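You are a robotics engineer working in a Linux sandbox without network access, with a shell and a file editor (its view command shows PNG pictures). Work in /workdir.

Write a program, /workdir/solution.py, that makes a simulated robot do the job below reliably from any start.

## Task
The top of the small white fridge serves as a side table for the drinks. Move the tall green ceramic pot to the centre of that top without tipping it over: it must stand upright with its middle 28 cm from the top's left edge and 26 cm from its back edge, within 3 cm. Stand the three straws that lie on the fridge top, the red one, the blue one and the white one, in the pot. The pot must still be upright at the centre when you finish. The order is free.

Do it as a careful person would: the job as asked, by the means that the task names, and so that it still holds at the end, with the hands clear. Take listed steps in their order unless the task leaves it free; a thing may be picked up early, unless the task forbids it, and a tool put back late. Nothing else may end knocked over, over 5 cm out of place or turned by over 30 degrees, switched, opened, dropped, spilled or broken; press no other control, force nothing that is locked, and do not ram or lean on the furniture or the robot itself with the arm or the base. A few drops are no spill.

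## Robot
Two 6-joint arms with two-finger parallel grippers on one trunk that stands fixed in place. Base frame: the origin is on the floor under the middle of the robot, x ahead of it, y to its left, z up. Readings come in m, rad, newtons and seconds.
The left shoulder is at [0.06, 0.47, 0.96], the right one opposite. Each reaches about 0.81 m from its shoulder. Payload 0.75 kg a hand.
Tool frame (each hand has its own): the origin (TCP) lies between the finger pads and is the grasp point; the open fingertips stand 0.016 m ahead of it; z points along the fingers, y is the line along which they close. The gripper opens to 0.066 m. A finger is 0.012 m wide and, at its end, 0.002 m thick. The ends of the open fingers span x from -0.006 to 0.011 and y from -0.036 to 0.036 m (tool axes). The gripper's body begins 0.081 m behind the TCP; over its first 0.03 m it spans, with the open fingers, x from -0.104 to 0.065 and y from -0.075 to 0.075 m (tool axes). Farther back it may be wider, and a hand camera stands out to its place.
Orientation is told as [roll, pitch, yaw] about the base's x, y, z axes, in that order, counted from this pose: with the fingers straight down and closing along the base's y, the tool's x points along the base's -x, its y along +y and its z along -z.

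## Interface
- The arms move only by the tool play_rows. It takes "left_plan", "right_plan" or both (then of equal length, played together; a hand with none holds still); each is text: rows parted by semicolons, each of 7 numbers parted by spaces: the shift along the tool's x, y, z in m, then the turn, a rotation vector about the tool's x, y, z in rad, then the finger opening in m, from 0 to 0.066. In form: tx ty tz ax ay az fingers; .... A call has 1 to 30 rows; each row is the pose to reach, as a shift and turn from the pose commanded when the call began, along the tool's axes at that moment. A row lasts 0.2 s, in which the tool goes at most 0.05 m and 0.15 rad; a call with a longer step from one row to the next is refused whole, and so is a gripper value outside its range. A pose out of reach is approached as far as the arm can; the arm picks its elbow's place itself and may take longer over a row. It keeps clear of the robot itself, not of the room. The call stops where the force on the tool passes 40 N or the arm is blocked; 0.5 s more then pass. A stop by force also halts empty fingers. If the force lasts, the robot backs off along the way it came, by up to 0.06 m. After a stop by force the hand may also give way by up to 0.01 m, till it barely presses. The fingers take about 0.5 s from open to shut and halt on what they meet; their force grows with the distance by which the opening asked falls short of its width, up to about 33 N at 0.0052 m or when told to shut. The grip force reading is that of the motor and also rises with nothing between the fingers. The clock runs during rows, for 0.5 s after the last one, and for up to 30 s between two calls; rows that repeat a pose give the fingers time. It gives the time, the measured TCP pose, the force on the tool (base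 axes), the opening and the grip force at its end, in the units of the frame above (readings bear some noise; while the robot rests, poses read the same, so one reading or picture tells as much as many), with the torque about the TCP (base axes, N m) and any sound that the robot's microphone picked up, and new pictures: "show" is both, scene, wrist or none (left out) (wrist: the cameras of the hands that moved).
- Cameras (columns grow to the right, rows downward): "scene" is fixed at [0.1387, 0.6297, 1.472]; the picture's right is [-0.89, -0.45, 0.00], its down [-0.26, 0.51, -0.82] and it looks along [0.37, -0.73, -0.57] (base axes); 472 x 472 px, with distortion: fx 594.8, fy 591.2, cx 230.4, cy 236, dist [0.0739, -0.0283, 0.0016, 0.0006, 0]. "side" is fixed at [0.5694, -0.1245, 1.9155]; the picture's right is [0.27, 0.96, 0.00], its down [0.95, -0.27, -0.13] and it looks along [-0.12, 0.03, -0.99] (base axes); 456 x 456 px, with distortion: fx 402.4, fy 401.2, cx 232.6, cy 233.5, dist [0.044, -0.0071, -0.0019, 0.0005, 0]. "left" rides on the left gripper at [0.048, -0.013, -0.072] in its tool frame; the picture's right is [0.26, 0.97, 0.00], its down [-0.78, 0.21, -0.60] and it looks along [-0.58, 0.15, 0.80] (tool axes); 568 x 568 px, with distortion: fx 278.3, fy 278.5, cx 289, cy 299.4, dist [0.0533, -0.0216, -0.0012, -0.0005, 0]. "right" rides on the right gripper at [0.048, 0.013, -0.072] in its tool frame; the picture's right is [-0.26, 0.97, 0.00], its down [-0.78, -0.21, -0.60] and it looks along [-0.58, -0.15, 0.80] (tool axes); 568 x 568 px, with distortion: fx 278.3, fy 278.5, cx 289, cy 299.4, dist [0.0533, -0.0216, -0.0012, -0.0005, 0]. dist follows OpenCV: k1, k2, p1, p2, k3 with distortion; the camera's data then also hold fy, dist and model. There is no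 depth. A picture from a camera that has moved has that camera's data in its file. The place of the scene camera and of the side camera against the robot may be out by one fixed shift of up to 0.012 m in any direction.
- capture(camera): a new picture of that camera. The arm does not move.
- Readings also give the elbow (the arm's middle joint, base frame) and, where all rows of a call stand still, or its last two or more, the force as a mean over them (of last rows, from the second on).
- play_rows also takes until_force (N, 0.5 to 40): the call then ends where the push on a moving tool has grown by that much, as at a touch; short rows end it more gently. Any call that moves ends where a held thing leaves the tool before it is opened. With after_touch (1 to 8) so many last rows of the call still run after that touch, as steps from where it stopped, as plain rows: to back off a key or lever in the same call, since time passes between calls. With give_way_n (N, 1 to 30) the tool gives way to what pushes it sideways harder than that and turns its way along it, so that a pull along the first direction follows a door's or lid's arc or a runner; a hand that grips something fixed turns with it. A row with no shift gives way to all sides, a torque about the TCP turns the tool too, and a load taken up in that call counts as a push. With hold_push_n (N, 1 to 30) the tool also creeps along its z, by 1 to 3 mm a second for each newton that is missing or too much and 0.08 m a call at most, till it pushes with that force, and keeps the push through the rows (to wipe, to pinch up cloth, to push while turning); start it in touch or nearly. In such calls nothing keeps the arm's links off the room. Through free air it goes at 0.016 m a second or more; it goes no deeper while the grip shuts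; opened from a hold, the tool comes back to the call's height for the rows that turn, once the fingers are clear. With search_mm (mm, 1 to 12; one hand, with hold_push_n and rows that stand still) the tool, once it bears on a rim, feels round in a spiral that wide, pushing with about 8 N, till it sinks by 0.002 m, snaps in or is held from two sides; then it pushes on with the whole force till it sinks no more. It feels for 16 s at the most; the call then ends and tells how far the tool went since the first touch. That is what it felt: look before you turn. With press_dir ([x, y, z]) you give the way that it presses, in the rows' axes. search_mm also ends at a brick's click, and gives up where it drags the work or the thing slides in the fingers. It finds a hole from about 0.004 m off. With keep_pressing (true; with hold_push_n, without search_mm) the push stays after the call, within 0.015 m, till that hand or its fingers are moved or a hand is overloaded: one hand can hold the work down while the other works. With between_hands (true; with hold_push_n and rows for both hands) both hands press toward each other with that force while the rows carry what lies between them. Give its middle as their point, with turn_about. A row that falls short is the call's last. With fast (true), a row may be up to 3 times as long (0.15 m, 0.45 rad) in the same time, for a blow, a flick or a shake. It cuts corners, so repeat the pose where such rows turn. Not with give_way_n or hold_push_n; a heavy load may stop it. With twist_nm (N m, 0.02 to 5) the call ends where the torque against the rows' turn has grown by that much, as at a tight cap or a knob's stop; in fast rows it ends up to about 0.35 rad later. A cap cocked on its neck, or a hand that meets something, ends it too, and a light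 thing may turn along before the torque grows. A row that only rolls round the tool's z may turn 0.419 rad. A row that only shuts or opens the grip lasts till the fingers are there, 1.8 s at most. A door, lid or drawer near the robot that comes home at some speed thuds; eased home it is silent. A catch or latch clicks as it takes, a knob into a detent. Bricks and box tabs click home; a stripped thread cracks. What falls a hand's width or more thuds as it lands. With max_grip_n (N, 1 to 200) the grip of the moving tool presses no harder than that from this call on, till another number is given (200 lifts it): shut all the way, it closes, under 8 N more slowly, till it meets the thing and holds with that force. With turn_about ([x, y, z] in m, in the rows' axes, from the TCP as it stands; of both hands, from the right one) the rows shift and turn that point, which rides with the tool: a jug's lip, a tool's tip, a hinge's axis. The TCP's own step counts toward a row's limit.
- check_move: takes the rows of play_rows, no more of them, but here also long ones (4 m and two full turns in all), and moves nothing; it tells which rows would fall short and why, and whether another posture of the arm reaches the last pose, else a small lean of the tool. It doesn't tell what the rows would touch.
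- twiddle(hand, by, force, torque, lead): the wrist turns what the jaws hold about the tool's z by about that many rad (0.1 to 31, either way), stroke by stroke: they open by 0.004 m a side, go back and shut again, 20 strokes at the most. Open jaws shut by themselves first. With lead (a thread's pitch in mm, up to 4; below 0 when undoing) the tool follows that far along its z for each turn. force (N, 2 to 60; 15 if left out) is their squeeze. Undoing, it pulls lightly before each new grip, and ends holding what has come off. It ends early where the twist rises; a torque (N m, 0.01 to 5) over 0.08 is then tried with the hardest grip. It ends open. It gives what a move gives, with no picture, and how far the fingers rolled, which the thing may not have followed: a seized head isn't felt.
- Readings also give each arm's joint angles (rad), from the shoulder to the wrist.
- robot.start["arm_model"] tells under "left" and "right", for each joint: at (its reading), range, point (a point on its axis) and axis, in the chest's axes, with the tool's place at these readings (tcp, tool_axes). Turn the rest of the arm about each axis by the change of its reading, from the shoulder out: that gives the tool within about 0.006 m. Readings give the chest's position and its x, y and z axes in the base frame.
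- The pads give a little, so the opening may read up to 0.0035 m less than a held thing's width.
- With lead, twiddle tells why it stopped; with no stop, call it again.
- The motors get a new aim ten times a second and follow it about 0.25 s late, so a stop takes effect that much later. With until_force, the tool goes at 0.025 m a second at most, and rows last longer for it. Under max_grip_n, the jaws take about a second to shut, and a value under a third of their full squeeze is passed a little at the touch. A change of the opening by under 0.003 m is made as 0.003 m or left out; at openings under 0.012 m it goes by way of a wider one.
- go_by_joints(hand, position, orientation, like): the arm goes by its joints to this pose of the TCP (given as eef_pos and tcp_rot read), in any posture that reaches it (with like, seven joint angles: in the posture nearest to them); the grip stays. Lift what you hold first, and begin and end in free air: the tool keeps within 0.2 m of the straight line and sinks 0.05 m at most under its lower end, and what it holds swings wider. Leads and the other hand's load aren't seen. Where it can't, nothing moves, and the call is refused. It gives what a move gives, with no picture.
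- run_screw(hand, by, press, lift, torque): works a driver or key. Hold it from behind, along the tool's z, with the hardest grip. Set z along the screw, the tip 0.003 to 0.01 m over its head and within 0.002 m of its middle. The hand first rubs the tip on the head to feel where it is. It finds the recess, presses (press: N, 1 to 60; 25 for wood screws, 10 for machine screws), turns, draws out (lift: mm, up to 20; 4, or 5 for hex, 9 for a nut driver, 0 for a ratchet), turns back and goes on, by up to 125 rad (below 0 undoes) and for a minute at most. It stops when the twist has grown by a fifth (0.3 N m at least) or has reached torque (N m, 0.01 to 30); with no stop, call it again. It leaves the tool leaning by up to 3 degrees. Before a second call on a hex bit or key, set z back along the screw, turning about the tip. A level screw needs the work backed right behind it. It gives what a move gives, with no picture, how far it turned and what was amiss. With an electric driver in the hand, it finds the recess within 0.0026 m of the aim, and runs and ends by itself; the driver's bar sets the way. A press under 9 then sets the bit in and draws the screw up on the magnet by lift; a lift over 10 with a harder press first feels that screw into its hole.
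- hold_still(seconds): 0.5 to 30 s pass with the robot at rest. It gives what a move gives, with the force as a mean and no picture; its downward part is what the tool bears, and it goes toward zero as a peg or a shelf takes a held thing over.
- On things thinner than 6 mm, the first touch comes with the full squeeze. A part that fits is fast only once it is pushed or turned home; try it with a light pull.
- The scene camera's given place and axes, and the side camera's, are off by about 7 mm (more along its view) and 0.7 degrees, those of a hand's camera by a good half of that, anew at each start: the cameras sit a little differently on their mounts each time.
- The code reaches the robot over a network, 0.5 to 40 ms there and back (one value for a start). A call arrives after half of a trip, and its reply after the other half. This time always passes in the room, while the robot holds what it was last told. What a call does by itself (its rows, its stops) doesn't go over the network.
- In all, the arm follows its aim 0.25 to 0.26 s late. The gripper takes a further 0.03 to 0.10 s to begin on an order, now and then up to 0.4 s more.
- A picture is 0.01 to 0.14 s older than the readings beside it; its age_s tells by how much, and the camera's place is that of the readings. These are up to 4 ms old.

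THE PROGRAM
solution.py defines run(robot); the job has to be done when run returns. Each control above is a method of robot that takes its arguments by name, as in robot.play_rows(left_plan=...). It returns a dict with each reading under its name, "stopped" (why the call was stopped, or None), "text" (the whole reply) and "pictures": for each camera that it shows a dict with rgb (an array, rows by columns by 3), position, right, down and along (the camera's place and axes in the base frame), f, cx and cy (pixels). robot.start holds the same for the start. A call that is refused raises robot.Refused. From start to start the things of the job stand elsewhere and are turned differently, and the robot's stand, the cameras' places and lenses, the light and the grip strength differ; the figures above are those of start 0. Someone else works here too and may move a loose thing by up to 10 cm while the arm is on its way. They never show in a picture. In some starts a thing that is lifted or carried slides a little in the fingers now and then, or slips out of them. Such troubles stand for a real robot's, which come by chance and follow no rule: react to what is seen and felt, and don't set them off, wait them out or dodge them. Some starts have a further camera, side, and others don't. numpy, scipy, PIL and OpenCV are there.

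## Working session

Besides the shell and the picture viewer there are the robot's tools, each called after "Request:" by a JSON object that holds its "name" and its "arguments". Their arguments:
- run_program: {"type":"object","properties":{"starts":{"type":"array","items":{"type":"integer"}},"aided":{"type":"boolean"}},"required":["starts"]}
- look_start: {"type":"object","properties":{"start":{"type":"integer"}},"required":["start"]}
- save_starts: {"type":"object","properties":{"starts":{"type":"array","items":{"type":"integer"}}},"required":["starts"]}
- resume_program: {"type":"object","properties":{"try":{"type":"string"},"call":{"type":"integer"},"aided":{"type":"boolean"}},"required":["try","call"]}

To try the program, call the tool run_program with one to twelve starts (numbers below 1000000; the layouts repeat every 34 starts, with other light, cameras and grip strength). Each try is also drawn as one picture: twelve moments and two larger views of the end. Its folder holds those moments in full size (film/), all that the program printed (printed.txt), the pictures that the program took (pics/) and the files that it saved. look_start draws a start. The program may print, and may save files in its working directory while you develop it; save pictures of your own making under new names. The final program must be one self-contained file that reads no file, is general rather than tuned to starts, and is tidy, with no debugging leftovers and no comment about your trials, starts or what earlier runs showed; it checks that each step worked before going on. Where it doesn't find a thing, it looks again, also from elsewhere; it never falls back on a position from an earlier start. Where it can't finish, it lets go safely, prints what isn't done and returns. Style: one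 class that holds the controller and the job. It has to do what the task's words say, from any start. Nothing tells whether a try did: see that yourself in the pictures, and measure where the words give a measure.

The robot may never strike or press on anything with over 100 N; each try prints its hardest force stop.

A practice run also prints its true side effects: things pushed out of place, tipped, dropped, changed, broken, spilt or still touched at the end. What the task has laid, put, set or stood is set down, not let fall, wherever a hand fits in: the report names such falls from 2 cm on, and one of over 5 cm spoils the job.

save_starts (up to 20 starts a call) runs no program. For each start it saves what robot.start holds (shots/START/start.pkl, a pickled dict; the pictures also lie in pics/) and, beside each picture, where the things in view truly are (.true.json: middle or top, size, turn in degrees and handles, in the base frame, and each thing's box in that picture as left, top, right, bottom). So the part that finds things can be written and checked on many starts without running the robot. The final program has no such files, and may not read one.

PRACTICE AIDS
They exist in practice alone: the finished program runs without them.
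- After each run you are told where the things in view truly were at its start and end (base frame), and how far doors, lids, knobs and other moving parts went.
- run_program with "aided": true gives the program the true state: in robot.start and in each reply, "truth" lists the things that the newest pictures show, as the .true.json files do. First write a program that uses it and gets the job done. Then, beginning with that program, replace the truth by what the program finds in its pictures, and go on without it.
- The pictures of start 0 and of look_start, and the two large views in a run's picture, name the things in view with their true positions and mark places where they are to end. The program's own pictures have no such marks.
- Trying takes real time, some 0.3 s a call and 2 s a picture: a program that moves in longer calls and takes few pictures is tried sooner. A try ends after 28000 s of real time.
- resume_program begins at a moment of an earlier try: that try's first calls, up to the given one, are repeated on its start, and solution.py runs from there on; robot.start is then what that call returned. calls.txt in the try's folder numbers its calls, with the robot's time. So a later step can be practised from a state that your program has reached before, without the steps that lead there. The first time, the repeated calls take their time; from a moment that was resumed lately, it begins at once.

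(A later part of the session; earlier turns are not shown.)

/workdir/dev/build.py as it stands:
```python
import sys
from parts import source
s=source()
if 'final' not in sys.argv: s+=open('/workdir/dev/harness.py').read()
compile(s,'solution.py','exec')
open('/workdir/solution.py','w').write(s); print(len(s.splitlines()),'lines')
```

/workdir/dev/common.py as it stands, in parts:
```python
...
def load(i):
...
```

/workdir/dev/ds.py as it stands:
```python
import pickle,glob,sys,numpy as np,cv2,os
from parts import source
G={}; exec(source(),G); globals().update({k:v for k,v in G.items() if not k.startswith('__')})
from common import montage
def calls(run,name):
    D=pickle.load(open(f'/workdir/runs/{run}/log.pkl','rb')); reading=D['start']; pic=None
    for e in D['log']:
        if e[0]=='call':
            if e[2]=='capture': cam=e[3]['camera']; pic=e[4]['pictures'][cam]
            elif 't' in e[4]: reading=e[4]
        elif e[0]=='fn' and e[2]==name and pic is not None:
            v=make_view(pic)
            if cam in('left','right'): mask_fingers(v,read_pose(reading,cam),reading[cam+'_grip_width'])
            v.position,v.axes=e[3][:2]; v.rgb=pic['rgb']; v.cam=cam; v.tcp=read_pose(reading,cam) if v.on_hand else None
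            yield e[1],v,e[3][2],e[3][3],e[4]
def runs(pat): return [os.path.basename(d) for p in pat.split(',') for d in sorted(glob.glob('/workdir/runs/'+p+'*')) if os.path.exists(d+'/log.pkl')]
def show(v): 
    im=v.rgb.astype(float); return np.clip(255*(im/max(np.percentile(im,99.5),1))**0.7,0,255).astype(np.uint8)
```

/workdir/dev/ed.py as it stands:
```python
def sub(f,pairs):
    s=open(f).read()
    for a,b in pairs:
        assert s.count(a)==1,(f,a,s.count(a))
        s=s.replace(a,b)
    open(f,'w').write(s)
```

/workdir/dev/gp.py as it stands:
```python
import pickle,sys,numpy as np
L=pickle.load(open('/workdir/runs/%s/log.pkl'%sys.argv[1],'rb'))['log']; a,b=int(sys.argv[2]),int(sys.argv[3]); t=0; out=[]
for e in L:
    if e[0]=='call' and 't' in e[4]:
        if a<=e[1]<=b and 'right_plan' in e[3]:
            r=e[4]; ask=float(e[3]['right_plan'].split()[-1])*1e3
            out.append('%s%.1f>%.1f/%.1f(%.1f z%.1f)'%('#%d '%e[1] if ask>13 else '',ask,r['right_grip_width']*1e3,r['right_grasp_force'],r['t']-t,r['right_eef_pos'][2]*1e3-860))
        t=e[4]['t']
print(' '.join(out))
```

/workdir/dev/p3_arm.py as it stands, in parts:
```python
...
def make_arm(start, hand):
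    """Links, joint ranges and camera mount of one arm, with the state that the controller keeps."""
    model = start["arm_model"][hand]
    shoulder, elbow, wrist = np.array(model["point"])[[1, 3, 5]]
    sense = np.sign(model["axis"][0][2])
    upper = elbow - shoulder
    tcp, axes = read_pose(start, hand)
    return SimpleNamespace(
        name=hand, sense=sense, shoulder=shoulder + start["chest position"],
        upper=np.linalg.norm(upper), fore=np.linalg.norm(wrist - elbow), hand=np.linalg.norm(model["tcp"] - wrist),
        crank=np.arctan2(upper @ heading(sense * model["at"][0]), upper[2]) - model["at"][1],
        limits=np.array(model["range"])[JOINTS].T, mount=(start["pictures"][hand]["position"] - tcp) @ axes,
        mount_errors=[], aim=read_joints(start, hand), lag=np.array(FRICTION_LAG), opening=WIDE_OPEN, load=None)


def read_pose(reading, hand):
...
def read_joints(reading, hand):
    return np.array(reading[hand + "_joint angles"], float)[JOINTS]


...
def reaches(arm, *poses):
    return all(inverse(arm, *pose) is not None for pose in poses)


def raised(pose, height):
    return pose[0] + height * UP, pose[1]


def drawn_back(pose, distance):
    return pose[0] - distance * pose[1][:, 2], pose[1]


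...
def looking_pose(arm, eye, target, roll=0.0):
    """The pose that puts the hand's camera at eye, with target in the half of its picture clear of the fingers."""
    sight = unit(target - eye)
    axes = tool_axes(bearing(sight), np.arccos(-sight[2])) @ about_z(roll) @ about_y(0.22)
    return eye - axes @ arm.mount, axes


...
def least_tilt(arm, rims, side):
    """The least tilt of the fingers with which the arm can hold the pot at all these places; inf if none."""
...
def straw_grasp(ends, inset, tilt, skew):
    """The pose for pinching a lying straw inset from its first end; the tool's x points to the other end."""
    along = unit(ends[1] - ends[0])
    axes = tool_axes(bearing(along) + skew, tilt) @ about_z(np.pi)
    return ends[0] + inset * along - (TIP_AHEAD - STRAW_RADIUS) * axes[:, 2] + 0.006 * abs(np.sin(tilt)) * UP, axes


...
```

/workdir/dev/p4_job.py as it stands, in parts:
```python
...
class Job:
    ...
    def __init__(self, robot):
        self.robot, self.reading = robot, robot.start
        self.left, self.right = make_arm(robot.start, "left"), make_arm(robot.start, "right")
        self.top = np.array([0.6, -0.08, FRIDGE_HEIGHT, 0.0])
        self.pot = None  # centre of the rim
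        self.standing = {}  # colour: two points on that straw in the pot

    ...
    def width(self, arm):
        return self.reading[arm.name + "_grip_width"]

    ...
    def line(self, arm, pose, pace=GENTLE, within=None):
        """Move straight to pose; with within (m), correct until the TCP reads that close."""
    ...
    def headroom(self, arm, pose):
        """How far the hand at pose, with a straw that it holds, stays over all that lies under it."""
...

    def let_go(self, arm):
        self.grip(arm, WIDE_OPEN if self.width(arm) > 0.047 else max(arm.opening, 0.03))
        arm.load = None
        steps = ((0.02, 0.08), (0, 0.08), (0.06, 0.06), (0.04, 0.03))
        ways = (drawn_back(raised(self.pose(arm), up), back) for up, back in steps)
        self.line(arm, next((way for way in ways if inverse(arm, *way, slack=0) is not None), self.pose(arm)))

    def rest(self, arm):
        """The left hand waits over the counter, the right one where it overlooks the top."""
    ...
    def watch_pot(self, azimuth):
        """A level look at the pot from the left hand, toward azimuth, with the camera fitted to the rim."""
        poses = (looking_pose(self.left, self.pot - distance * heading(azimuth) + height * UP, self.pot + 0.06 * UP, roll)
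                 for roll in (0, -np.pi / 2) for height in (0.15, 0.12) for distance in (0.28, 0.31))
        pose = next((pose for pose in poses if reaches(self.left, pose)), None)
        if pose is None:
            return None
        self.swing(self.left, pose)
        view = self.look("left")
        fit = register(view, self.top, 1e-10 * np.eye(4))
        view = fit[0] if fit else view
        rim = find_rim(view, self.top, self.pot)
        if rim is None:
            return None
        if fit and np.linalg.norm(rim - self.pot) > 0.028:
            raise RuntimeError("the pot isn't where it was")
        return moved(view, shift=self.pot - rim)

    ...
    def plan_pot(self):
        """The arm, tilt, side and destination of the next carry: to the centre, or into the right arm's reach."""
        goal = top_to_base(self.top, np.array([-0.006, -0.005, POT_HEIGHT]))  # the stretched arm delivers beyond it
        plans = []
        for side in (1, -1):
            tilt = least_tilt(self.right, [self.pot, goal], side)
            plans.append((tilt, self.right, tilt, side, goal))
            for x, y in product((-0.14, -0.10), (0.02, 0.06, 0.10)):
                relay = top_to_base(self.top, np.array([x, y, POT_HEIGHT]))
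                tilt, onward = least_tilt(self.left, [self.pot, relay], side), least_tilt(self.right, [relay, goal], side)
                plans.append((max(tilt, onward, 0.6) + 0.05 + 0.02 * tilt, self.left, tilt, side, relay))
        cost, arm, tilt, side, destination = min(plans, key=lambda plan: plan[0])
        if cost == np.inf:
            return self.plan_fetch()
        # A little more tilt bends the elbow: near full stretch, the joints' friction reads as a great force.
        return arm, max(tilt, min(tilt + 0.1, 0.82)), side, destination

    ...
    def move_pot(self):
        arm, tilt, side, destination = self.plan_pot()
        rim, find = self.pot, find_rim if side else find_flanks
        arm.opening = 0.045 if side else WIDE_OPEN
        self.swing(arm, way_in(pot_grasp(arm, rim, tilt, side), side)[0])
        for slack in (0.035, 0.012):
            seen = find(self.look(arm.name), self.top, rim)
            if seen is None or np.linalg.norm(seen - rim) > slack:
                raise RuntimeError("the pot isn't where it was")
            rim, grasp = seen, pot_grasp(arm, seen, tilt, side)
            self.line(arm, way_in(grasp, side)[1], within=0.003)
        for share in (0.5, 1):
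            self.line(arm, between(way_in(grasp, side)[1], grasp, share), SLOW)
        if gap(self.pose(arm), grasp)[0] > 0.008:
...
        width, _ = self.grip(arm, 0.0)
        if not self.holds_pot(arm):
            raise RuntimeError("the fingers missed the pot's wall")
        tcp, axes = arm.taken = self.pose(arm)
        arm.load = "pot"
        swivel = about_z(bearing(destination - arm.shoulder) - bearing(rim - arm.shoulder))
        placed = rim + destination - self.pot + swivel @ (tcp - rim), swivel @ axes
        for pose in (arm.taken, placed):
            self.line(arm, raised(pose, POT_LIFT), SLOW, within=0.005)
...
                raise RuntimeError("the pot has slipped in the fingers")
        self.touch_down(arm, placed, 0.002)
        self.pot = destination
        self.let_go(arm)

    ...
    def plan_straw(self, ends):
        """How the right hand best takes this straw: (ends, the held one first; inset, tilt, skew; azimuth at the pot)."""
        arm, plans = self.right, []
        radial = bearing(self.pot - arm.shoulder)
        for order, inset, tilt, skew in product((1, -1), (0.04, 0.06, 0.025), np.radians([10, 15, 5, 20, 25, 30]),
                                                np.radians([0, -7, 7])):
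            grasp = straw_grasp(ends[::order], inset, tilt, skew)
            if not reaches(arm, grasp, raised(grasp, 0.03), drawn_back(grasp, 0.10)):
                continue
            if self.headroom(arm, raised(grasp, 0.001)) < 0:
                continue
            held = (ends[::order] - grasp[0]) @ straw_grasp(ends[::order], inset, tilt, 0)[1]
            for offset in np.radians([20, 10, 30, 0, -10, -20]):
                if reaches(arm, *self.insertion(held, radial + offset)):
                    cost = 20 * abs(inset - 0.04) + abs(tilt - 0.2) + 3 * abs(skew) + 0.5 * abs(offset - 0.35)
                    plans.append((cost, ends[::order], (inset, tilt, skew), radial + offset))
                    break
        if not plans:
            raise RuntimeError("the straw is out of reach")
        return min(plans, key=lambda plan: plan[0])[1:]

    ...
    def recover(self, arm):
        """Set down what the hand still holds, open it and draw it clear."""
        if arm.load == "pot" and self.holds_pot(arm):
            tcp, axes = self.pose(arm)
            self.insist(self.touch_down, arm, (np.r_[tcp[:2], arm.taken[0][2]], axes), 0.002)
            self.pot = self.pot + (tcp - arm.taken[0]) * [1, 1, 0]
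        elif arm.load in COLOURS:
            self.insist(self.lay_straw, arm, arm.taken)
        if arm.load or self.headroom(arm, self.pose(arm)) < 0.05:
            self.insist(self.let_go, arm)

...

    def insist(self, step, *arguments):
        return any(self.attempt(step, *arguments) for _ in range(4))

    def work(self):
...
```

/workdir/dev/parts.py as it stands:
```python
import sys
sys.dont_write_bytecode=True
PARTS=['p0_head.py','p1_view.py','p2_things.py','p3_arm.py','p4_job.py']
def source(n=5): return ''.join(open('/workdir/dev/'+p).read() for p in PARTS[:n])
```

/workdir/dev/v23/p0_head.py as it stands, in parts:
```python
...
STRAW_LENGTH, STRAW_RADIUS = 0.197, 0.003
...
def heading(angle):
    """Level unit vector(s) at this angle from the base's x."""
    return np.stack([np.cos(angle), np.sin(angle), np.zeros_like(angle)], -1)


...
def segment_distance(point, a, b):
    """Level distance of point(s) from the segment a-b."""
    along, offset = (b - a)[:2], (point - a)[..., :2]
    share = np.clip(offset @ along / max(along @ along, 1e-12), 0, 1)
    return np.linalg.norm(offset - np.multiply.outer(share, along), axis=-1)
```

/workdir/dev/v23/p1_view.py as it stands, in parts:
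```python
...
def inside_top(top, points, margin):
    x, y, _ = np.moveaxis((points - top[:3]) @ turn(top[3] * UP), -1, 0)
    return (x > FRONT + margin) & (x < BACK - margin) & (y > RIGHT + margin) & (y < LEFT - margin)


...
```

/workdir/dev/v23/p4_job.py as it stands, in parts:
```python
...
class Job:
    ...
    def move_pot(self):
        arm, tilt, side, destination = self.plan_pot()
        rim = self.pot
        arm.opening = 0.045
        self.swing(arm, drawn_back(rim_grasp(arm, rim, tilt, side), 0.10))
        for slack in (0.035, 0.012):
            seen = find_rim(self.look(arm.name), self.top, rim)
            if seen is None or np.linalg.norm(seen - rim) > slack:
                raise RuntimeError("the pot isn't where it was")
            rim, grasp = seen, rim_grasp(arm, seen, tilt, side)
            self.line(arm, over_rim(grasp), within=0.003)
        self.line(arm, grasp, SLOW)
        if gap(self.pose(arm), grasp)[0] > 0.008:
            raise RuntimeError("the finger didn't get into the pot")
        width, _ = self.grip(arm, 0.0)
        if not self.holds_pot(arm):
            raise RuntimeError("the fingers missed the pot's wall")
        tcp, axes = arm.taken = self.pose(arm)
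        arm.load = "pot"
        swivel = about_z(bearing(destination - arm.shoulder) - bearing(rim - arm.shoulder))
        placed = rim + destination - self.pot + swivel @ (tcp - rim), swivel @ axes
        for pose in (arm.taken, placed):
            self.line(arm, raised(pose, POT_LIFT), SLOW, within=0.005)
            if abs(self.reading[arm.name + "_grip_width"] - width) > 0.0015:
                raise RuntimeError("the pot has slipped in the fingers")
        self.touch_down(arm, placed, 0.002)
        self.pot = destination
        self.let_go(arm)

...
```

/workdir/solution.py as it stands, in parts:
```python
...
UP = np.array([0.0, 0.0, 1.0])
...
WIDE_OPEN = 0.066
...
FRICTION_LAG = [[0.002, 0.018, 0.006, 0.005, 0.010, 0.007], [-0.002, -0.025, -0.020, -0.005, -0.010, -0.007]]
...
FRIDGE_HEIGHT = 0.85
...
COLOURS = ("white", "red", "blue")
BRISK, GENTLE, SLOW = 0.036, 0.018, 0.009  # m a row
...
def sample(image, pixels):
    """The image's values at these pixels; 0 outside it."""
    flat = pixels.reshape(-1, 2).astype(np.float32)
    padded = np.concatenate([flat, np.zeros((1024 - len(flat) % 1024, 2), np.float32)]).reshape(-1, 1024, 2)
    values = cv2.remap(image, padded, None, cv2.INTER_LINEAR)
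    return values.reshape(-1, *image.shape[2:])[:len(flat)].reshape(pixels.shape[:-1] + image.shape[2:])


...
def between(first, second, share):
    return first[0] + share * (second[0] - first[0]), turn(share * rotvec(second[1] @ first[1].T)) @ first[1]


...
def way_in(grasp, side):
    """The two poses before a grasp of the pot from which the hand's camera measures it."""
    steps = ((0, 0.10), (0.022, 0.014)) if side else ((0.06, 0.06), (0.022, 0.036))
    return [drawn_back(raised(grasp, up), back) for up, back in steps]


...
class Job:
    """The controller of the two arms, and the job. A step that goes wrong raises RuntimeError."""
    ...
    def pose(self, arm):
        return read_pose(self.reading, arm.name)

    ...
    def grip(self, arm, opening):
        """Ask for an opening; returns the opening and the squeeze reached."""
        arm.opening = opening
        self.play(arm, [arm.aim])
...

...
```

```bash
cd /workdir/runs; grep -v "register\|mount_error" 028_start2/trace.txt | sed -n 11,28p | cut -c1-150; cd ../dev; python3 gp.py 028_start2 10 24; echo; grep -v "register\|mount_error\|find_rim" ../runs/028_start32/trace.txt | sed -n 8,50p | grep -v PRINT | cut -c1-125
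```

```text
  #12 find_rim () -> [0.5349,-0.0016,0.9479] (0.0s)
  #13 line r n=1 p=[0.5109,0.0137,0.9805] err=[ 0.7 -1.8 -0.6] 0.3deg F=[21.1, 23.8, 2.5] g=0.0449
  #14 line r n=1 p=[0.515,0.0187,0.9617] err=[ 1.5 -0.  -3.2] 0.6deg F=[-17.2, -19.4, -1.8] g=0.0449
  #15 line r n=1 p=[0.5189,0.0237,0.9547] err=[2.1 1.7 6.1] 1.0deg F=[4.7, 4.7, 5.4] g=0.0449
   STOP 19 stopped in row 1 (right hand): the held thing left the tool; the commanded pose is now the measured one | t: 21.2 left_eef_pos: [0.2946, 0.
PRINT Trouble: the right arm was stopped: stopped in row 1 (right hand): the held thing left the tool; the commanded pose is now the measured one
#19 t=21 recover (right)
  #21 line r n=1 p=[0.4771,-0.0152,1.0635] err=[-3.6 -0.1  6.7] 0.9deg F=[16.5, 17.6, 3.5] g=0.0299
  #21 let_go r n=2 p=[0.4771,-0.0152,1.0635] F=[16.5, 17.6, 3.5] g=0.0299/0.0 arg=()
#21 t=24 recover (left)
  #22 swing r n=1 p=[0.4629,-0.2501,1.1758] err=[-0.6 -2.5 -1.1] 0.4deg F=[3.3, 2.2, -6.2] g=0.0661
  #23 find_rim () -> [0.5064,-0.0515,0.9477] (0.2s)
  #24 find_rim () -> [0.5307,0.0185,0.9478] (0.1s)
  #25 find_rim () -> [0.531,0.0142,0.9479] (0.1s)
  #25 find_pot pot [0.5309,0.0163,0.9475] top [0.6003,-0.061,0.8525,-0.0015]
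#25 t=27 move_pot ()
  #26 swing r n=1 p=[0.4639,-0.0105,1.033] err=[-0.3 -0.4 12.1] 2.0deg F=[3.2, 1.7, 7.9] g=0.0449
  #27 find_rim () -> [0.5299,0.0196,0.9513] (0.0s)
#10 45.0>44.9/0.0(0.8 z125.5) #11 45.0>44.9/0.0(0.8 z116.3) #13 45.0>44.9/0.0(0.8 z120.5) #14 45.0>44.9/0.1(1.1 z101.7) #15 45.0>44.9/0.1(1.1 z94.7) 0.0>4.1/28.3(1.0 z93.1) 0.0>4.1/27.9(1.1 z96.7) 0.0>5.5/0.0(1.2 z116.6) 0.0>0.0/21.9(0.8 z118.8) #20 30.0>29.9/0.1(1.0 z119.0) #21 30.0>29.9/0.0(2.1 z203.5) #22 66.0>66.1/0.0(2.9 z315.8)

  #9 line r n=2 p=[0.5983,0.0145,0.9312] err=[ 0.3  1.6 -1.2] 0.5deg F=[9.0, 5.9, -5.4] g=0.066
  #10 find_flanks () -> [0.6246,0.0405,0.9447] (0.0s)
  #14 line r n=4 p=[0.5999,0.0113,0.9385] err=[2.7 0.4 6.1] 0.7deg F=[-14.4, -7.5, 7.3] g=0.066
  #15 line r n=1 p=[0.6041,0.0223,0.9095] err=[-3.8 -0.7 -4. ] 1.0deg F=[-16.6, -10.1, 7.7] g=0.066
  #16 line r n=1 p=[0.6186,0.0342,0.8939] err=[-0.1 -0.9 -0.8] 0.6deg F=[-17.2, -8.9, 7.4] g=0.066
  #21 line r n=4 p=[0.6174,0.0347,0.903] err=[-0.7 -0.6 -8.9] 0.8deg F=[10.1, 6.3, -11.2] g=0.0568
  #24 line r n=3 p=[0.57,0.082,0.9099] err=[-0.1 -0.2 -2. ] 0.2deg F=[11.6, 10.1, -12.1] g=0.0568
  #25 line r n=1 p=[0.5719,0.0822,0.9096] err=[1.8 0.  4.7] 0.8deg F=[-2.2, -3.2, 3.6] g=0.0568
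  #32 touch_down r n=8 p=[0.5726,0.0837,0.8948] F=[-3.7, -2.8, 6.7] g=0.0568/33.8 arg=(([0.5701,0.0822,0.8939],),0.0020)
  #34 line r n=1 p=[0.5318,0.0239,0.9525] err=[ 0.5 -0.   4.4] 0.4deg F=[12.2, 13.7, -9.9] g=0.066
  #34 let_go r n=2 p=[0.5318,0.0239,0.9525] F=[12.2, 13.7, -9.9] g=0.066/0.1 arg=()
  #36 swing r n=2 p=[0.456,-0.2488,1.1826] err=[-4.  -1.6  8.1] 1.0deg F=[-0.2, 0.4, -8.3] g=0.066
  #39 find_pot pot [0.566,0.095,0.9447] top [0.5962,-0.0617,0.8497,-0.0032]
#39 t=44 move_pot ()
  #40 swing r n=1 p=[0.5292,0.0434,0.978] err=[-0.1 -1.7 -2.8] 0.2deg F=[2.6, 0.0, 4.8] g=0.066
  #41 find_flanks () -> [0.5783,0.0925,0.9447] (0.0s)
  #43 line r n=2 p=[0.5545,0.0606,0.9322] err=[ 0.9  0.  -0.2] 0.2deg F=[-15.4, -8.9, 7.3] g=0.066
  #44 find_flanks () -> [0.5783,0.0925,0.9447] (0.0s)
  #45 line r n=1 p=[0.5546,0.0607,0.9323] err=[ 1.   0.1 -0.1] 0.3deg F=[11.7, 7.4, -7.8] g=0.066
  #46 line r n=1 p=[0.5621,0.0738,0.9123] err=[-1.2  0.2 -1.2] 0.3deg F=[-15.1, -10.8, 6.5] g=0.066
  #47 line r n=1 p=[0.5726,0.0876,0.8951] err=[-0.3  0.9  0.4] 0.1deg F=[-19.4, -14.0, 6.5] g=0.066
   STOP 50 stopped in row 3 (right hand): the force on the tool passed its limit at 40 N (the readings are from after the sto
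#50 t=59 recover (right)
   STOP 51 stopped in row 3 (right hand): the force on the tool passed its limit at 40 N (the readings are from after the sto
  #52 line r n=1 p=[0.5703,0.0866,0.8961] err=[-1.5  0.  -9.9] 1.0deg F=[13.7, 12.2, -16.4] g=0.0572
   STOP 53 stopped in row 1 (right hand): the force on the tool passed its limit at 40 N (the readings are from after the sto
  #54 line r n=1 p=[0.5704,0.0854,0.8965] err=[-1.4 -1.2 -9.5] 0.9deg F=[27.7, 20.7, -17.7] g=0.0572
   STOP 57 stopped in row 1 (right hand): the force on the tool passed its limit at 40 N (the readings are from after the sto
   STOP 58 stopped in row 3 (right hand): the force on the tool passed its limit at 40 N (the readings are from after the sto
  #60 line r n=1 p=[0.5282,0.0251,0.9672] err=[-1.  -2.2 13.9] 1.3deg F=[16.0, 12.5, -8.1] g=0.066
  #60 let_go r n=2 p=[0.5282,0.0251,0.9672] F=[16.0, 12.5, -8.1] g=0.066/0.0 arg=()
#60 t=71 recover (left)
  #61 swing r n=1 p=[0.4602,-0.2505,1.1794] err=[ 0.2 -3.3  4.9] 1.7deg F=[-1.0, -0.3, -8.6] g=0.066
  #64 find_pot pot [0.5626,0.0927,0.9447] top [0.5962,-0.0617,0.8497,-0.0032]
#64 t=75 move_pot ()
  #65 swing r n=1 p=[0.5267,0.0412,0.9933] err=[ 0.8 -1.6 12.5] 1.1deg F=[2.7, 0.2, 5.6] g=0.066
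```

```bash
cd /workdir/dev; python3 -B - <<'E'
from ed import sub
sub('p4_job.py',[('''        for share in (0.5, 1):
            self.line(arm, between(way_in(grasp, side)[1], grasp, share), SLOW)
''','''        self.line(arm, grasp, SLOW)
''')])
E
python3 -B build.py; head -3 ../runs/023_start28/calls.txt; head -5 ../runs/023_start28/trace.txt | cut -c1-150; tail -12 ../runs/023_start28/solution.py | cut -c1-160; cat ../runs/023_start28/printed.txt | head
```

```text
1226 lines
1 3.3 s play_rows
2 5.8 s play_rows
3 5.8 s capture
def run(robot):
    for c in ("right","scene","side"): robot.capture(camera=c)head: cannot open '../runs/023_start28/trace.txt' for reading: No such file or directory
```

```bash
cd /workdir/dev; python3 - <<'E'
import pickle
s=pickle.load(open('/workdir/runs/022_start32/log.pkl','rb'))['start']
open('/workdir/solution.py','a').write('''
_r2 = run
def run(robot):
    pics = {}
    for c in %r:
        out = robot.capture(camera=c); pics[c] = out['pictures'][c]
    class R:
        start = {'arm_model': %r, 'chest position': %r, **out, 'pictures': pics}
        Refused = robot.Refused
        play_rows = staticmethod(robot.play_rows); capture = staticmethod(robot.capture)
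    _r2(R)
''' % (list(s['pictures']), s['arm_model'], s['chest position']))
E
python3 -c "compile(open('/workdir/solution.py').read(),'s','exec')"; grep -c "array(" <(tail -8 /workdir/solution.py)
```

```text
0
```

Request:
{"name": "resume_program", "arguments": {"try": "022_start32", "call": 18}}

```text
start 32: the program ran to its end; ended at 32 s after 4 calls; force stops 0; side effects: none; picture: runs/029_start32/film.png
truly, at the start (base frame, m): straw cup middle [0.619, 0.046, 0.898], turned -25.0 degrees; fridge top top [0.6, -0.06, 0.85], turned -90.0 degrees; straw middle [0.578, -0.15, 0.853], turned -90.0 degrees; straw middle [0.578, -0.22, 0.853], turned -90.0 degrees; straw middle [0.598, -0.29, 0.853], turned -90.0 degrees; sponge middle [0.402, 0.571, 0.926]; dish brush middle [0.38, 0.41, 0.93], turned -85.0 degrees; dish cloth middle [0.572, 0.438, 0.911], its own corners [[0.444, 0.556, 0.913], [0.452, 0.319, 0.911], [0.692, 0.325, 0.911], [0.684, 0.562, 0.911]], 100% lying open
truly, at the end (base frame, m): straw cup middle [0.657, 0.007, 0.898], turned -24.0 degrees; fridge top top [0.6, -0.06, 0.85], turned -90.0 degrees; straw middle [0.578, -0.15, 0.853], turned -90.0 degrees; straw cup top [0.657, 0.007, 0.859], turned -24.0 degrees; straw middle [0.578, -0.22, 0.853], turned -90.0 degrees; straw middle [0.598, -0.29, 0.853], turned -90.0 degrees; sponge middle [0.402, 0.571, 0.926]; dish brush middle [0.38, 0.41, 0.93], turned -85.0 degrees; dish cloth middle [0.572, 0.438, 0.911], its own corners [[0.444, 0.556, 0.913], [0.452, 0.319, 0.911], [0.692, 0.325, 0.911], [0.684, 0.562, 0.911]], 100% lying open
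truly, parts that move: spray bottle trigger turns from 0 (shut) to 20 (open) degrees: -0 at the start, -0 to -0 on the way, -0 at the end
Traceback (most recent call last):
  File "solution.py", line 1221, in run
    _plain_run(rec)
    ~~~~~~~~~~^^^^^
  File "solution.py", line 1157, in run
    Job(robot).run()
    ~~~^^^^^^^
  File "solution.py", line 646, in __init__
    self.left, self.right = make_arm(robot.start, "left"), make_arm(robot.start, "right")
                            ~~~~~~~~^^^^^^^^^^^^^^^^^^^^^
  File "solution.py", line 522, in make_arm
    tcp, axes = read_pose(start, hand)
                ~~~~~~~~~^^^^^^^^^^^^^
  File "solution.py", line 532, in read_pose
    axes = Rotation.from_euler("xyz", reading[hand + "_tcp_rot"]).as_matrix() @ FINGERS_DOWN
                                      ~~~~~~~^^^^^^^^^^^^^^^^^^^
KeyError: 'left_tcp_rot'
calls 0 t 0
```

```bash
cd /workdir; sed -i "s/start = {'arm_model'/start = {**robot.start, **robot.hold_still(seconds=0.5), 'arm_model'/" solution.py; tail -5 solution.py | cut -c1-120
```

```text
    class R:
        start = {**robot.start, **robot.hold_still(seconds=0.5), 'arm_model': {'left': {'at': [-0.57369, 0.03997, 0.0, 1
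        Refused = robot.Refused
        play_rows = staticmethod(robot.play_rows); capture = staticmethod(robot.capture)
    _r2(R)
```

Request:
{"name": "resume_program", "arguments": {"try": "022_start32", "call": 18}}

```text
start 32: the program ran to its end; ended at 387 s after 248 calls; force stops 0; side effects: none; picture: runs/030_start32/film.png
truly, at the start (base frame, m): straw cup middle [0.619, 0.046, 0.898], turned -25.0 degrees; fridge top top [0.6, -0.06, 0.85], turned -90.0 degrees; straw middle [0.578, -0.15, 0.853], turned -90.0 degrees; straw middle [0.578, -0.22, 0.853], turned -90.0 degrees; straw middle [0.598, -0.29, 0.853], turned -90.0 degrees; sponge middle [0.402, 0.571, 0.926]; dish brush middle [0.38, 0.41, 0.93], turned -85.0 degrees; dish cloth middle [0.572, 0.438, 0.911], its own corners [[0.444, 0.556, 0.913], [0.452, 0.319, 0.911], [0.692, 0.325, 0.911], [0.684, 0.562, 0.911]], 100% lying open
truly, at the end (base frame, m): straw cup middle [0.6, -0.061, 0.898], turned -34.0 degrees; fridge top top [0.6, -0.06, 0.85], turned -90.0 degrees; straw middle [0.608, -0.037, 0.945], turned 152.0 degrees; straw cup top [0.6, -0.061, 0.859], turned -34.0 degrees; straw middle [0.619, -0.043, 0.946], turned 138.0 degrees; straw middle [0.613, -0.04, 0.945], turned 143.0 degrees; sponge middle [0.402, 0.571, 0.926]; dish brush middle [0.38, 0.41, 0.93], turned -85.0 degrees; dish cloth middle [0.572, 0.438, 0.911], its own corners [[0.444, 0.556, 0.913], [0.452, 0.319, 0.911], [0.692, 0.325, 0.911], [0.684, 0.562, 0.911]], 100% lying open
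truly, parts that move: spray bottle trigger turns from 0 (shut) to 20 (open) degrees: -0 at the start, -0 to -0 on the way, -0 at the end
Done.
calls 243 t 387.1
```

```bash
cd /workdir/dev; cat > test_drop.py <<'E'

# ---- test: let each straw out of the fingers once, at some moment of the way to the pot
import random as _rnd
_play = Job.play; _dropped = set()
def _play2(self, arm, aims):
    if arm.load in COLOURS and arm.load not in _dropped and len(aims) > 2:
        if not hasattr(self, '_plan'):
            _rnd.seed(); self._plan = dict(zip(COLOURS, _rnd.sample([(0, 0.25), (0, 0.7), (1, 0.3), (1, 0.6)], 3))); self._n = dict.fromkeys(COLOURS, 0)
        k, share = self._plan[arm.load]
        if self._n[arm.load] == k:
            _dropped.add(arm.load); n = max(1, int(share * len(aims)))
            _play(self, arm, aims[:n]); o = arm.opening; self.grip(arm, 0.014); self.grip(arm, o)
            print('dropped', arm.load, k, share, self.pose(arm)[0].round(3))
            raise RuntimeError('the held thing left the tool')
        self._n[arm.load] += 1
    _play(self, arm, aims)
Job.play = _play2
E
python3 -B build.py; cat test_drop.py >> /workdir/solution.py
```

```text
1226 lines
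```

Request:
{"name": "run_program", "arguments": {"starts": [1,3,12,16]}}

```text
start 1: the program ran to its end; ended at 471 s after 372 calls; force stops 0; side effects: none; picture: runs/031_start1/film.png
truly, at the start (base frame, m): straw cup middle [0.411, -0.057, 0.898], turned 155.0 degrees; fridge top top [0.6, -0.06, 0.85], turned -90.0 degrees; straw middle [0.578, -0.15, 0.853], turned -90.0 degrees; straw cup top [0.411, -0.057, 0.859], turned 155.0 degrees; straw middle [0.578, -0.22, 0.853], turned -90.0 degrees; straw middle [0.598, -0.29, 0.853], turned -90.0 degrees; dish brush middle [0.38, 0.41, 0.93], turned -85.0 degrees
truly, at the end (base frame, m): straw cup middle [0.598, -0.063, 0.898], turned 146.0 degrees; fridge top top [0.6, -0.06, 0.85], turned -90.0 degrees; straw middle [0.608, -0.039, 0.945], turned -54.0 degrees; straw cup top [0.598, -0.063, 0.859], turned 146.0 degrees; straw middle [0.656, -0.135, 0.853], turned 78.0 degrees; straw middle [0.613, -0.043, 0.945], turned 127.0 degrees; dish brush middle [0.38, 0.41, 0.93], turned -85.0 degrees; dish cloth middle [0.572, 0.438, 0.911], its own corners [[0.444, 0.556, 0.913], [0.452, 0.319, 0.911], [0.692, 0.325, 0.911], [0.684, 0.562, 0.911]], 100% lying open
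truly, parts that move: spray bottle trigger turns from 0 (shut) to 20 (open) degrees: -0 at the start, -0 to -0 on the way, -0 at the end
dropped white 0 0.25 [ 0.529 -0.288  0.877]
Trouble: the held thing left the tool
dropped red 1 0.6 [ 0.522 -0.056  1.122]
Trouble: the held thing left the tool
dropped blue 1 0.3 [ 0.499 -0.171  1.004]
Trouble: the held thing left the tool
Trouble: the straw is out of reach
Trouble: the straw is out of reach
Trouble: the straw is out of reach
Not done: the blue straw isn't in the pot
calls 372 t 462.6

start 3: the program ran to its end; ended at 510 s after 418 calls; force stops 0; side effects: long straw was dropped, not set down; picture: runs/031_start3/film.png
truly, at the start (base frame, m): straw cup middle [0.46, -0.035, 0.898], turned -178.0 degrees; fridge top top [0.6, -0.06, 0.85], turned -90.0 degrees; straw middle [0.578, -0.15, 0.853], turned -90.0 degrees; straw cup top [0.46, -0.035, 0.859], turned -178.0 degrees; straw middle [0.578, -0.22, 0.853], turned -90.0 degrees; straw middle [0.598, -0.29, 0.853], turned -90.0 degrees; sponge middle [0.402, 0.571, 0.926]; dish brush middle [0.38, 0.41, 0.93], turned -85.0 degrees; dish cloth middle [0.572, 0.438, 0.911], its own corners [[0.444, 0.556, 0.913], [0.452, 0.319, 0.911], [0.692, 0.325, 0.911], [0.684, 0.562, 0.911]], 100% lying open; dish soap middle [0.78, 0.48, 1.022], turned -98.0 degrees
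truly, at the end (base frame, m): straw cup middle [0.602, -0.061, 0.898], turned -179.0 degrees; fridge top top [0.6, -0.06, 0.85], turned -90.0 degrees; straw middle [0.618, -0.041, 0.945], turned 127.0 degrees; straw cup top [0.602, -0.061, 0.859], turned -179.0 degrees; straw middle [0.612, -0.038, 0.946], turned 161.0 degrees; straw middle [0.547, -0.042, 0.853], turned -145.0 degrees; sponge middle [0.402, 0.571, 0.926]; dish brush middle [0.38, 0.41, 0.93], turned -85.0 degrees; dish cloth middle [0.572, 0.438, 0.911], its own corners [[0.444, 0.556, 0.913], [0.452, 0.319, 0.911], [0.692, 0.325, 0.911], [0.684, 0.562, 0.911]], 100% lying open
truly, parts that move: spray bottle trigger turns from 0 (shut) to 20 (open) degrees: -0 at the start, -0 to -0 on the way, -0 at the end
dropped white 1 0.6 [ 0.551 -0.106  1.124]
Trouble: the held thing left the tool
dropped red 1 0.3 [ 0.501 -0.112  0.998]
Trouble: the held thing left the tool
dropped blue 0 0.25 [ 0.513 -0.214  0.877]
Trouble: the held thing left the tool
Trouble: the straw is out of reach
Trouble: the straw is out of reach
Trouble: the straw is out of reach
Not done: the white straw isn't in the pot
calls 418 t 504.7

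start 12: the program ran to its end; ended at 528 s after 390 calls; force stops 0; side effects: none; picture: runs/031_start12/film.png
truly, at the start (base frame, m): straw cup middle [0.411, -0.034, 0.898], turned -81.0 degrees; fridge top top [0.6, -0.16, 0.85], turned -90.0 degrees; straw middle [0.578, -0.25, 0.853], turned -90.0 degrees; straw cup top [0.411, -0.034, 0.859], turned -81.0 degrees; straw middle [0.578, -0.32, 0.853], turned -90.0 degrees; straw middle [0.598, -0.39, 0.853], turned -90.0 degrees; dish brush middle [0.38, 0.31, 0.93], turned -85.0 degrees
truly, at the end (base frame, m): straw cup middle [0.597, -0.161, 0.898], turned -99.0 degrees; fridge top top [0.6, -0.16, 0.85], turned -90.0 degrees; straw middle [0.612, -0.14, 0.945], turned 109.0 degrees; straw cup top [0.597, -0.161, 0.859], turned -99.0 degrees; straw middle [0.607, -0.137, 0.946], turned -173.0 degrees; straw middle [0.491, -0.106, 0.853], turned -148.0 degrees; sponge middle [0.402, 0.471, 0.926]; dish brush middle [0.38, 0.31, 0.93], turned -85.0 degrees; dish cloth middle [0.572, 0.338, 0.911], its own corners [[0.444, 0.456, 0.913], [0.452, 0.219, 0.911], [0.692, 0.225, 0.911], [0.684, 0.462, 0.911]], 100% lying open
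truly, parts that move: spray bottle trigger turns from 0 (shut) to 20 (open) degrees: -0 at the start, -0 to -0 on the way, -0 at the end
dropped white 1 0.6 [ 0.55  -0.204  1.126]
Trouble: the held thing left the tool
dropped red 1 0.3 [ 0.493 -0.21   0.998]
Trouble: the held thing left the tool
dropped blue 0 0.25 [ 0.507 -0.319  0.879]
Trouble: the held thing left the tool
Trouble: the straw is out of reach
Trouble: the straw is out of reach
Trouble: the straw is out of reach
Not done: the white straw isn't in the pot
calls 390 t 524.6

start 16: the program ran to its end; ended at 640 s after 512 calls; force stops 0; side effects: long straw was dropped, not set down; picture: runs/031_start16/film.png
truly, at the start (base frame, m): straw cup middle [0.574, 0.108, 0.898], turned -101.0 degrees; fridge top top [0.6, -0.01, 0.85], turned -90.0 degrees; straw middle [0.578, -0.1, 0.853], turned -90.0 degrees; straw cup top [0.574, 0.108, 0.859], turned -101.0 degrees; straw middle [0.578, -0.17, 0.853], turned -90.0 degrees; straw middle [0.598, -0.24, 0.853], turned -90.0 degrees; sponge middle [0.402, 0.621, 0.926]; dish brush middle [0.38, 0.46, 0.93], turned -85.0 degrees; dish cloth middle [0.572, 0.488, 0.911], its own corners [[0.445, 0.606, 0.913], [0.452, 0.369, 0.911], [0.692, 0.375, 0.911], [0.684, 0.612, 0.911]], 100% lying open
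truly, at the end (base frame, m): straw cup middle [0.596, -0.012, 0.898], turned -107.0 degrees; fridge top top [0.6, -0.01, 0.85], turned -90.0 degrees; straw middle [0.48, 0.023, 0.853], turned 38.0 degrees; straw cup top [0.596, -0.012, 0.859], turned -107.0 degrees; straw middle [0.605, 0.012, 0.945], turned 153.0 degrees; straw middle [0.611, 0.008, 0.945], turned 139.0 degrees; sponge middle [0.402, 0.621, 0.926]; dish brush middle [0.38, 0.46, 0.93], turned -85.0 degrees; dish cloth middle [0.572, 0.488, 0.911], its own corners [[0.445, 0.606, 0.913], [0.452, 0.369, 0.911], [0.692, 0.375, 0.911], [0.684, 0.612, 0.911]], 100% lying open
truly, parts that move: spray bottle trigger turns from 0 (shut) to 20 (open) degrees: -0 at the start, -0 to -0 on the way, -0 at the end
Trouble: the pot isn't where it was
dropped white 0 0.7 [ 0.52  -0.241  0.939]
Trouble: the held thing left the tool
dropped red 1 0.6 [ 0.519 -0.008  1.119]
Trouble: the held thing left the tool
dropped blue 0 0.25 [ 0.505 -0.17   0.88 ]
Trouble: the held thing left the tool
Trouble: the straw is out of reach
Trouble: the straw is out of reach
Trouble: the straw is out of reach
Not done: the red straw isn't in the pot
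calls 512 t 633.9
```

```bash
cd /workdir/dev; python3 -B build.py; cat > ps.py <<'E'
from ds import *
import time
S=pickle.load(open('/workdir/shots/0/start.pkl','rb'))
class R: start=S
j=Job(R)
cases=[(-.06,(.656,-.135),168),(-.06,(.547,-.042),125),(-.16,(.491,-.106),122),(-.01,(.48,.023),128)]
def setup(ty):
    j.top=np.array([.6,ty,.85,0]); j.pot=np.array([.6,ty,.945]); j.standing={'a':np.array([j.pot+[.012,.022,0],j.pot+[.03,.05,.085]])}
def ends_of(m,a): return np.r_[m,.853]+np.outer([-.5,.5],STRAW_LENGTH*heading(np.radians(a)))
for ty,m,a in cases:
    setup(ty); ends=ends_of(m,a); t=time.time()
    try: e,st,az=j.plan_straw(ends); print('ok',e[0].round(3),st,'%.1fs'%(time.time()-t))
    except RuntimeError:
        for order in (1,-1):
            print(m,order,[ (round(np.degrees(tl)), ''.join('r' if not reaches(j.right,g,raised(g,.03),drawn_back(g,.1)) else 'h' if j.headroom(j.right,raised(g,.001))<0 else '+' for ins in (.025,.04,.06,.08,.1) for g in [straw_grasp(ends[::order],ins,tl,0)])) for tl in np.radians([-20,-10,0,10,20,30])])
rng=np.random.default_rng(0); ok=n=0
while n<60:
    setup(-.06); m=(rng.uniform(.45,.68),rng.uniform(-.28,.05)); ends=ends_of(m,rng.uniform(0,180))
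    if segment_distance(j.pot,*ends)<.03 or not inside_top(j.top,ends,0).all(): continue
    n+=1
    try: j.plan_straw(ends); ok+=1
    except RuntimeError: pass
print(ok,'of',n)
E
python3 -B ps.py
```

```text
1226 lines
(0.656, -0.135) 1 [(-20, 'rrrrr'), (-10, 'rrrrr'), (0, 'rrrrr'), (10, 'rrrrr'), (20, 'rrrrr'), (30, 'rrrrr')]
(0.656, -0.135) -1 [(-20, 'rrrrr'), (-10, 'rrrrr'), (0, 'rrrrr'), (10, 'rrrrr'), (20, 'rrrrr'), (30, 'hhrrr')]
(0.547, -0.042) 1 [(-20, 'rrrrr'), (-10, 'rrrrr'), (0, 'rrrrr'), (10, 'rrrrr'), (20, 'rrrrr'), (30, 'rrrrr')]
(0.547, -0.042) -1 [(-20, 'rrrrr'), (-10, 'rrrrr'), (0, 'rrrrr'), (10, 'rrrrr'), (20, 'rrrrr'), (30, 'rrrrr')]
(0.491, -0.106) 1 [(-20, 'rrrrr'), (-10, 'rrrrr'), (0, 'rrrrr'), (10, 'rrrrr'), (20, 'rrrrr'), (30, 'rrrrr')]
(0.491, -0.106) -1 [(-20, 'rrrrr'), (-10, 'rrrrr'), (0, 'rrrrr'), (10, 'rrrrr'), (20, 'rrrrr'), (30, 'rrrrr')]
(0.48, 0.023) 1 [(-20, 'rrrrr'), (-10, 'rrrrr'), (0, 'rrrrr'), (10, 'rrrrr'), (20, 'rrrrr'), (30, 'rrrrr')]
(0.48, 0.023) -1 [(-20, 'rrrrr'), (-10, 'rrrrr'), (0, 'rrrrr'), (10, 'rrrrr'), (20, 'rrrrr'), (30, 'rrrrr')]
39 of 60
```

```bash
cd /workdir/dev; python3 -B - <<'E'
from ed import sub
sub('p4_job.py',[
('''        self.top = np.array([0.6, -0.08, FRIDGE_HEIGHT, 0.0])
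''','''        self.top = np.array([0.6, -0.08, FRIDGE_HEIGHT, 0.0])  # the middle of the search for it, until it is found
'''),
('''    def let_go(self, arm):
        self.grip(arm, WIDE_OPEN if self.width(arm) > 0.047 else max(arm.opening, 0.03))
        arm.load = None
''','''    def let_go(self, arm):
        """Open the fingers and draw them back."""
        self.grip(arm, WIDE_OPEN if self.width(arm) > 0.047 else max(arm.opening, 0.03))
        if arm.load == "pot":
            tcp, axes = self.pose(arm)
            self.pot = np.r_[(tcp + axes @ arm.held)[:2], self.pot[2]]
        arm.load = None
'''),
('''        arm.load = "pot"
''','''        arm.load, arm.held = "pot", (self.pot - tcp) @ axes
'''),
('''        self.pot = destination
''',''),
('''            self.pot = self.pot + (tcp - arm.taken[0]) * [1, 1, 0]
''',''),
('''        poses = (looking_pose(self.left, self.pot - distance * heading(azimuth) + height * UP, self.pot + 0.06 * UP, roll)
''','''        target = self.pot + 0.06 * UP
        poses = (looking_pose(self.left, self.pot - distance * heading(azimuth) + height * UP, target, roll)
'''),
('''                tilt, onward = least_tilt(self.left, [self.pot, relay], side), least_tilt(self.right, [relay, goal], side)
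''','''                tilt = least_tilt(self.left, [self.pot, relay], side)
                onward = least_tilt(self.right, [relay, goal], side)
'''),
('''"""How the right hand best takes this straw: (ends, the held one first; inset, tilt, skew; azimuth at the pot)."""''',
 '''"""The best way for the right hand: the ends, the held one first; (inset, tilt, skew); azimuth at the pot."""'''),
('''    def insist(self, step, *arguments):
''','''    def insist(self, step, *arguments):
        """Try a step again where it is stopped, as by friction that reads as a force."""
'''),
])
sub('p3_arm.py',[
('''        mount_errors=[], aim=read_joints(start, hand), lag=np.array(FRICTION_LAG), opening=WIDE_OPEN, load=None)
''','''        mount_errors=[], aim=read_joints(start, hand), lag=np.array(FRICTION_LAG), opening=WIDE_OPEN,
        load=None, held=None, taken=None)  # what the hand holds, its place in the tool frame, the pose of its grasp
''')])
E
python3 -B build.py final; cd /workdir; awk 'length>120{print FILENAME": "FNR": "length}' solution.py
python3 - <<'E'
import ast,re
src=open('/workdir/solution.py').read(); T=ast.parse(src)
names=[n.name for n in ast.walk(T) if isinstance(n,(ast.FunctionDef,ast.ClassDef))]+[t.id for n in T.body if isinstance(n,ast.Assign) for tt in n.targets for t in ast.walk(tt) if isinstance(t,ast.Name)]+[a.asname or a.name for n in T.body if isinstance(n,(ast.Import,ast.ImportFrom)) for a in n.names]
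print('unused:',[n for n in names if len(re.findall(r'\b%s\b'%n,src))<2])
for f in ast.walk(T):
    if isinstance(f,ast.FunctionDef):
        st={n.id for n in ast.walk(f) if isinstance(n,ast.Name) and isinstance(n.ctx,ast.Store)}|{a.arg for a in f.args.args}
        ld={n.id for n in ast.walk(f) if isinstance(n,ast.Name) and isinstance(n.ctx,ast.Load)}
        u=st-ld-{'_','self'}
        if u: print(f.name,u)
print('blank runs:',[src[:m.start()].count('\n') for m in re.finditer(r'\n\n\n\n',src)], 'trailing:',len(re.findall(r' +\n',src)))
print([ (src[:m.start()].count('\n')) for m in re.finditer(r'[^\n]\n\n# -----',src)])
E
grep -n "#" solution.py | grep -v -- "-----" | cut -c1-170; sed -n '/def plan_pot/,/def insertion/p;/def recover/,$p' solution.py
```

```text
1163 lines
unused: ['rays', '__init__']
blank runs: [] trailing: 0
[]
16:JOINTS = [0, 1, 3, 4, 5, 6]  # the readings that belong to moving joints
17:# How far each joint rests behind its aim after moving up, and after moving down (rad); refined as it moves.
19:# Points on the gripper's body, on its wrist and on the fingers (tool frame).
24:# A finger, from the middle of its inner face: its outline at the tip as the hand's camera sees it, and its hull.
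29:# Edges of the fridge top, counted from the place where the pot is to stand (m).
33:COUNTER_THINGS = 0.12  # height over the top that is kept free on the counter to its left
40:BRISK, GENTLE, SLOW = 0.036, 0.018, 0.009  # m a row
42:GRIP_STIFFNESS = 6300  # N of squeeze per m by which the fingers' aim lies inside their opening
43:PINCH_AIM = 0.005  # the narrowest aim of the fingers that leaves a straw round
238:            continue  # from there the counter hides this edge
347:    # Where the outer wall faces the camera, the sharp edge is the rim's inner one.
418:    if lying:  # it shows as a bright core between shaded flanks, with the same top on both sides
529:        load=None, held=None, taken=None)  # what the hand holds, its place in the tool frame, the pose of its grasp
602:    if side == 0:  # a little askew, so that the wrist never stands straight
648:        self.top = np.array([0.6, -0.08, FRIDGE_HEIGHT, 0.0])  # the middle of the search for it, until it is found
649:        self.pot = None  # centre of the rim
650:        self.standing = {}  # colour: two points on that straw in the pot
920:        goal = top_to_base(self.top, np.array([-0.006, -0.005, POT_HEIGHT]))  # the stretched arm delivers beyond it
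933:        # A little more tilt bends the elbow: near full stretch, the joints' friction reads as a great force.
    def plan_pot(self):
        """The arm, tilt, side and destination of the next carry: to the centre, or into the right arm's reach."""
        goal = top_to_base(self.top, np.array([-0.006, -0.005, POT_HEIGHT]))  # the stretched arm delivers beyond it
        plans = []
        for side in (1, -1):
            tilt = least_tilt(self.right, [self.pot, goal], side)
            plans.append((tilt, self.right, tilt, side, goal))
            for x, y in product((-0.14, -0.10), (0.02, 0.06, 0.10)):
                relay = top_to_base(self.top, np.array([x, y, POT_HEIGHT]))
                tilt = least_tilt(self.left, [self.pot, relay], side)
                onward = least_tilt(self.right, [relay, goal], side)
                plans.append((max(tilt, onward, 0.6) + 0.05 + 0.02 * tilt, self.left, tilt, side, relay))
        cost, arm, tilt, side, destination = min(plans, key=lambda plan: plan[0])
        if cost == np.inf:
            return self.plan_fetch()
        # A little more tilt bends the elbow: near full stretch, the joints' friction reads as a great force.
        return arm, max(tilt, min(tilt + 0.1, 0.82)), side, destination

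    def plan_fetch(self):
        """With the rim out of reach, the nearer arm takes the pot by its body and swings it toward the other arm."""
        arm = min((self.left, self.right), key=lambda arm: level_distance(self.pot, arm.shoulder))
        radius = level_distance(self.pot, arm.shoulder)
        if not 0.7 < radius < 0.78:
            raise RuntimeError("the pot is out of reach")
        azimuth = -np.sign(arm.shoulder[1]) * np.arccos((self.top[0] - 0.01 - arm.shoulder[0]) / radius)
        destination = np.r_[(arm.shoulder + radius * heading(azimuth))[:2], self.pot[2]]
        return arm, np.interp(radius, [0.72, 0.75], [0.87, 1.12]), 0, destination

    def holds_pot(self, arm):
        return 0.001 < self.width(arm) < 0.011 or 0.047 < self.width(arm) < 0.062

    def move_pot(self):
        arm, tilt, side, destination = self.plan_pot()
        rim, find = self.pot, find_rim if side else find_flanks
        arm.opening = 0.045 if side else WIDE_OPEN
        self.swing(arm, way_in(pot_grasp(arm, rim, tilt, side), side)[0])
        for slack in (0.035, 0.012):
            seen = find(self.look(arm.name), self.top, rim)
            if seen is None or np.linalg.norm(seen - rim) > slack:
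                raise RuntimeError("the pot isn't where it was")
            rim, grasp = seen, pot_grasp(arm, seen, tilt, side)
            self.line(arm, way_in(grasp, side)[1], within=0.003)
        self.line(arm, grasp, SLOW)
        if gap(self.pose(arm), grasp)[0] > 0.008:
            raise RuntimeError("the fingers are blocked on their way to the pot's wall")
        width, _ = self.grip(arm, 0.0)
        if not self.holds_pot(arm):
            raise RuntimeError("the fingers missed the pot's wall")
        tcp, axes = arm.taken = self.pose(arm)
        arm.load, arm.held = "pot", (self.pot - tcp) @ axes
        swivel = about_z(bearing(destination - arm.shoulder) - bearing(rim - arm.shoulder))
        placed = rim + destination - self.pot + swivel @ (tcp - rim), swivel @ axes
        for pose in (arm.taken, placed):
            self.line(arm, raised(pose, POT_LIFT), SLOW, within=0.005)
            if abs(self.width(arm) - width) > 0.0015:
                raise RuntimeError("the pot has slipped in the fingers")
        self.touch_down(arm, placed, 0.002)
        self.let_go(arm)

    # ------------------------------------------------------------ the straws

    def insertion(self, held, azimuth, aside=0.0):
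    def recover(self, arm):
        """Set down what the hand still holds, open it and draw it clear."""
        if arm.load == "pot" and self.holds_pot(arm):
            tcp, axes = self.pose(arm)
            self.insist(self.touch_down, arm, (np.r_[tcp[:2], arm.taken[0][2]], axes), 0.002)
        elif arm.load in COLOURS:
            self.insist(self.lay_straw, arm, arm.taken)
        if arm.load or self.headroom(arm, self.pose(arm)) < 0.05:
            self.insist(self.let_go, arm)

    def pot_centred(self):
        limit = 0.022 if self.standing else 0.016
        return self.pot is not None and level_distance(self.pot, self.top[:3]) < limit

    def recheck_straws(self):
        """Strike out the straws that count as standing but are seen lying on the top."""
        view = next((view for view in self.surveys() if view.on_hand), None)
        for colour in list(self.standing):
            if view and find_lying(view, self.top, colour, self.uprights()) is not None:
                del self.standing[colour]

    def attempt(self, step, *arguments):
        """Whether the step went through."""
        try:
            step(*arguments)
            return True
        except (RuntimeError, ValueError, cv2.error, self.robot.Refused) as trouble:
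            print("Trouble:", trouble)
            return False

    def insist(self, step, *arguments):
        """Try a step again where it is stopped, as by friction that reads as a force."""
        return any(self.attempt(step, *arguments) for _ in range(4))

    def work(self):
        self.find_top()
        failures = dict.fromkeys(("pot", *COLOURS), 0)
        for _ in range(24):
            part, went_well = "pot", self.attempt(self.find_pot)
            if went_well and not self.pot_centred():
                went_well = self.attempt(self.move_pot)
            elif went_well:
                if len(self.standing) == len(COLOURS):
                    self.recheck_straws()
                lying = [colour for colour in COLOURS if colour not in self.standing and failures[colour] < 4]
                if not lying:
                    return
                part = min(lying, key=failures.get)
                went_well = self.attempt(self.stand_straw, part)
            if not went_well:
                failures[part] += 1
                self.recover(self.right)
                self.recover(self.left)
                if failures["pot"] >= 6:
                    return

    def run(self):
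        self.attempt(self.work)
        for arm in (self.right, self.left):
            self.recover(arm)
            self.insist(self.rest, arm)
        undone = [f"the {colour} straw isn't in the pot" for colour in COLOURS if colour not in self.standing]
        undone += [] if self.pot_centred() else ["the pot isn't seen upright at the centre"]
        print("Not done: " + "; ".join(undone) if undone else "Done.")


def run(robot):
    Job(robot).run()
```

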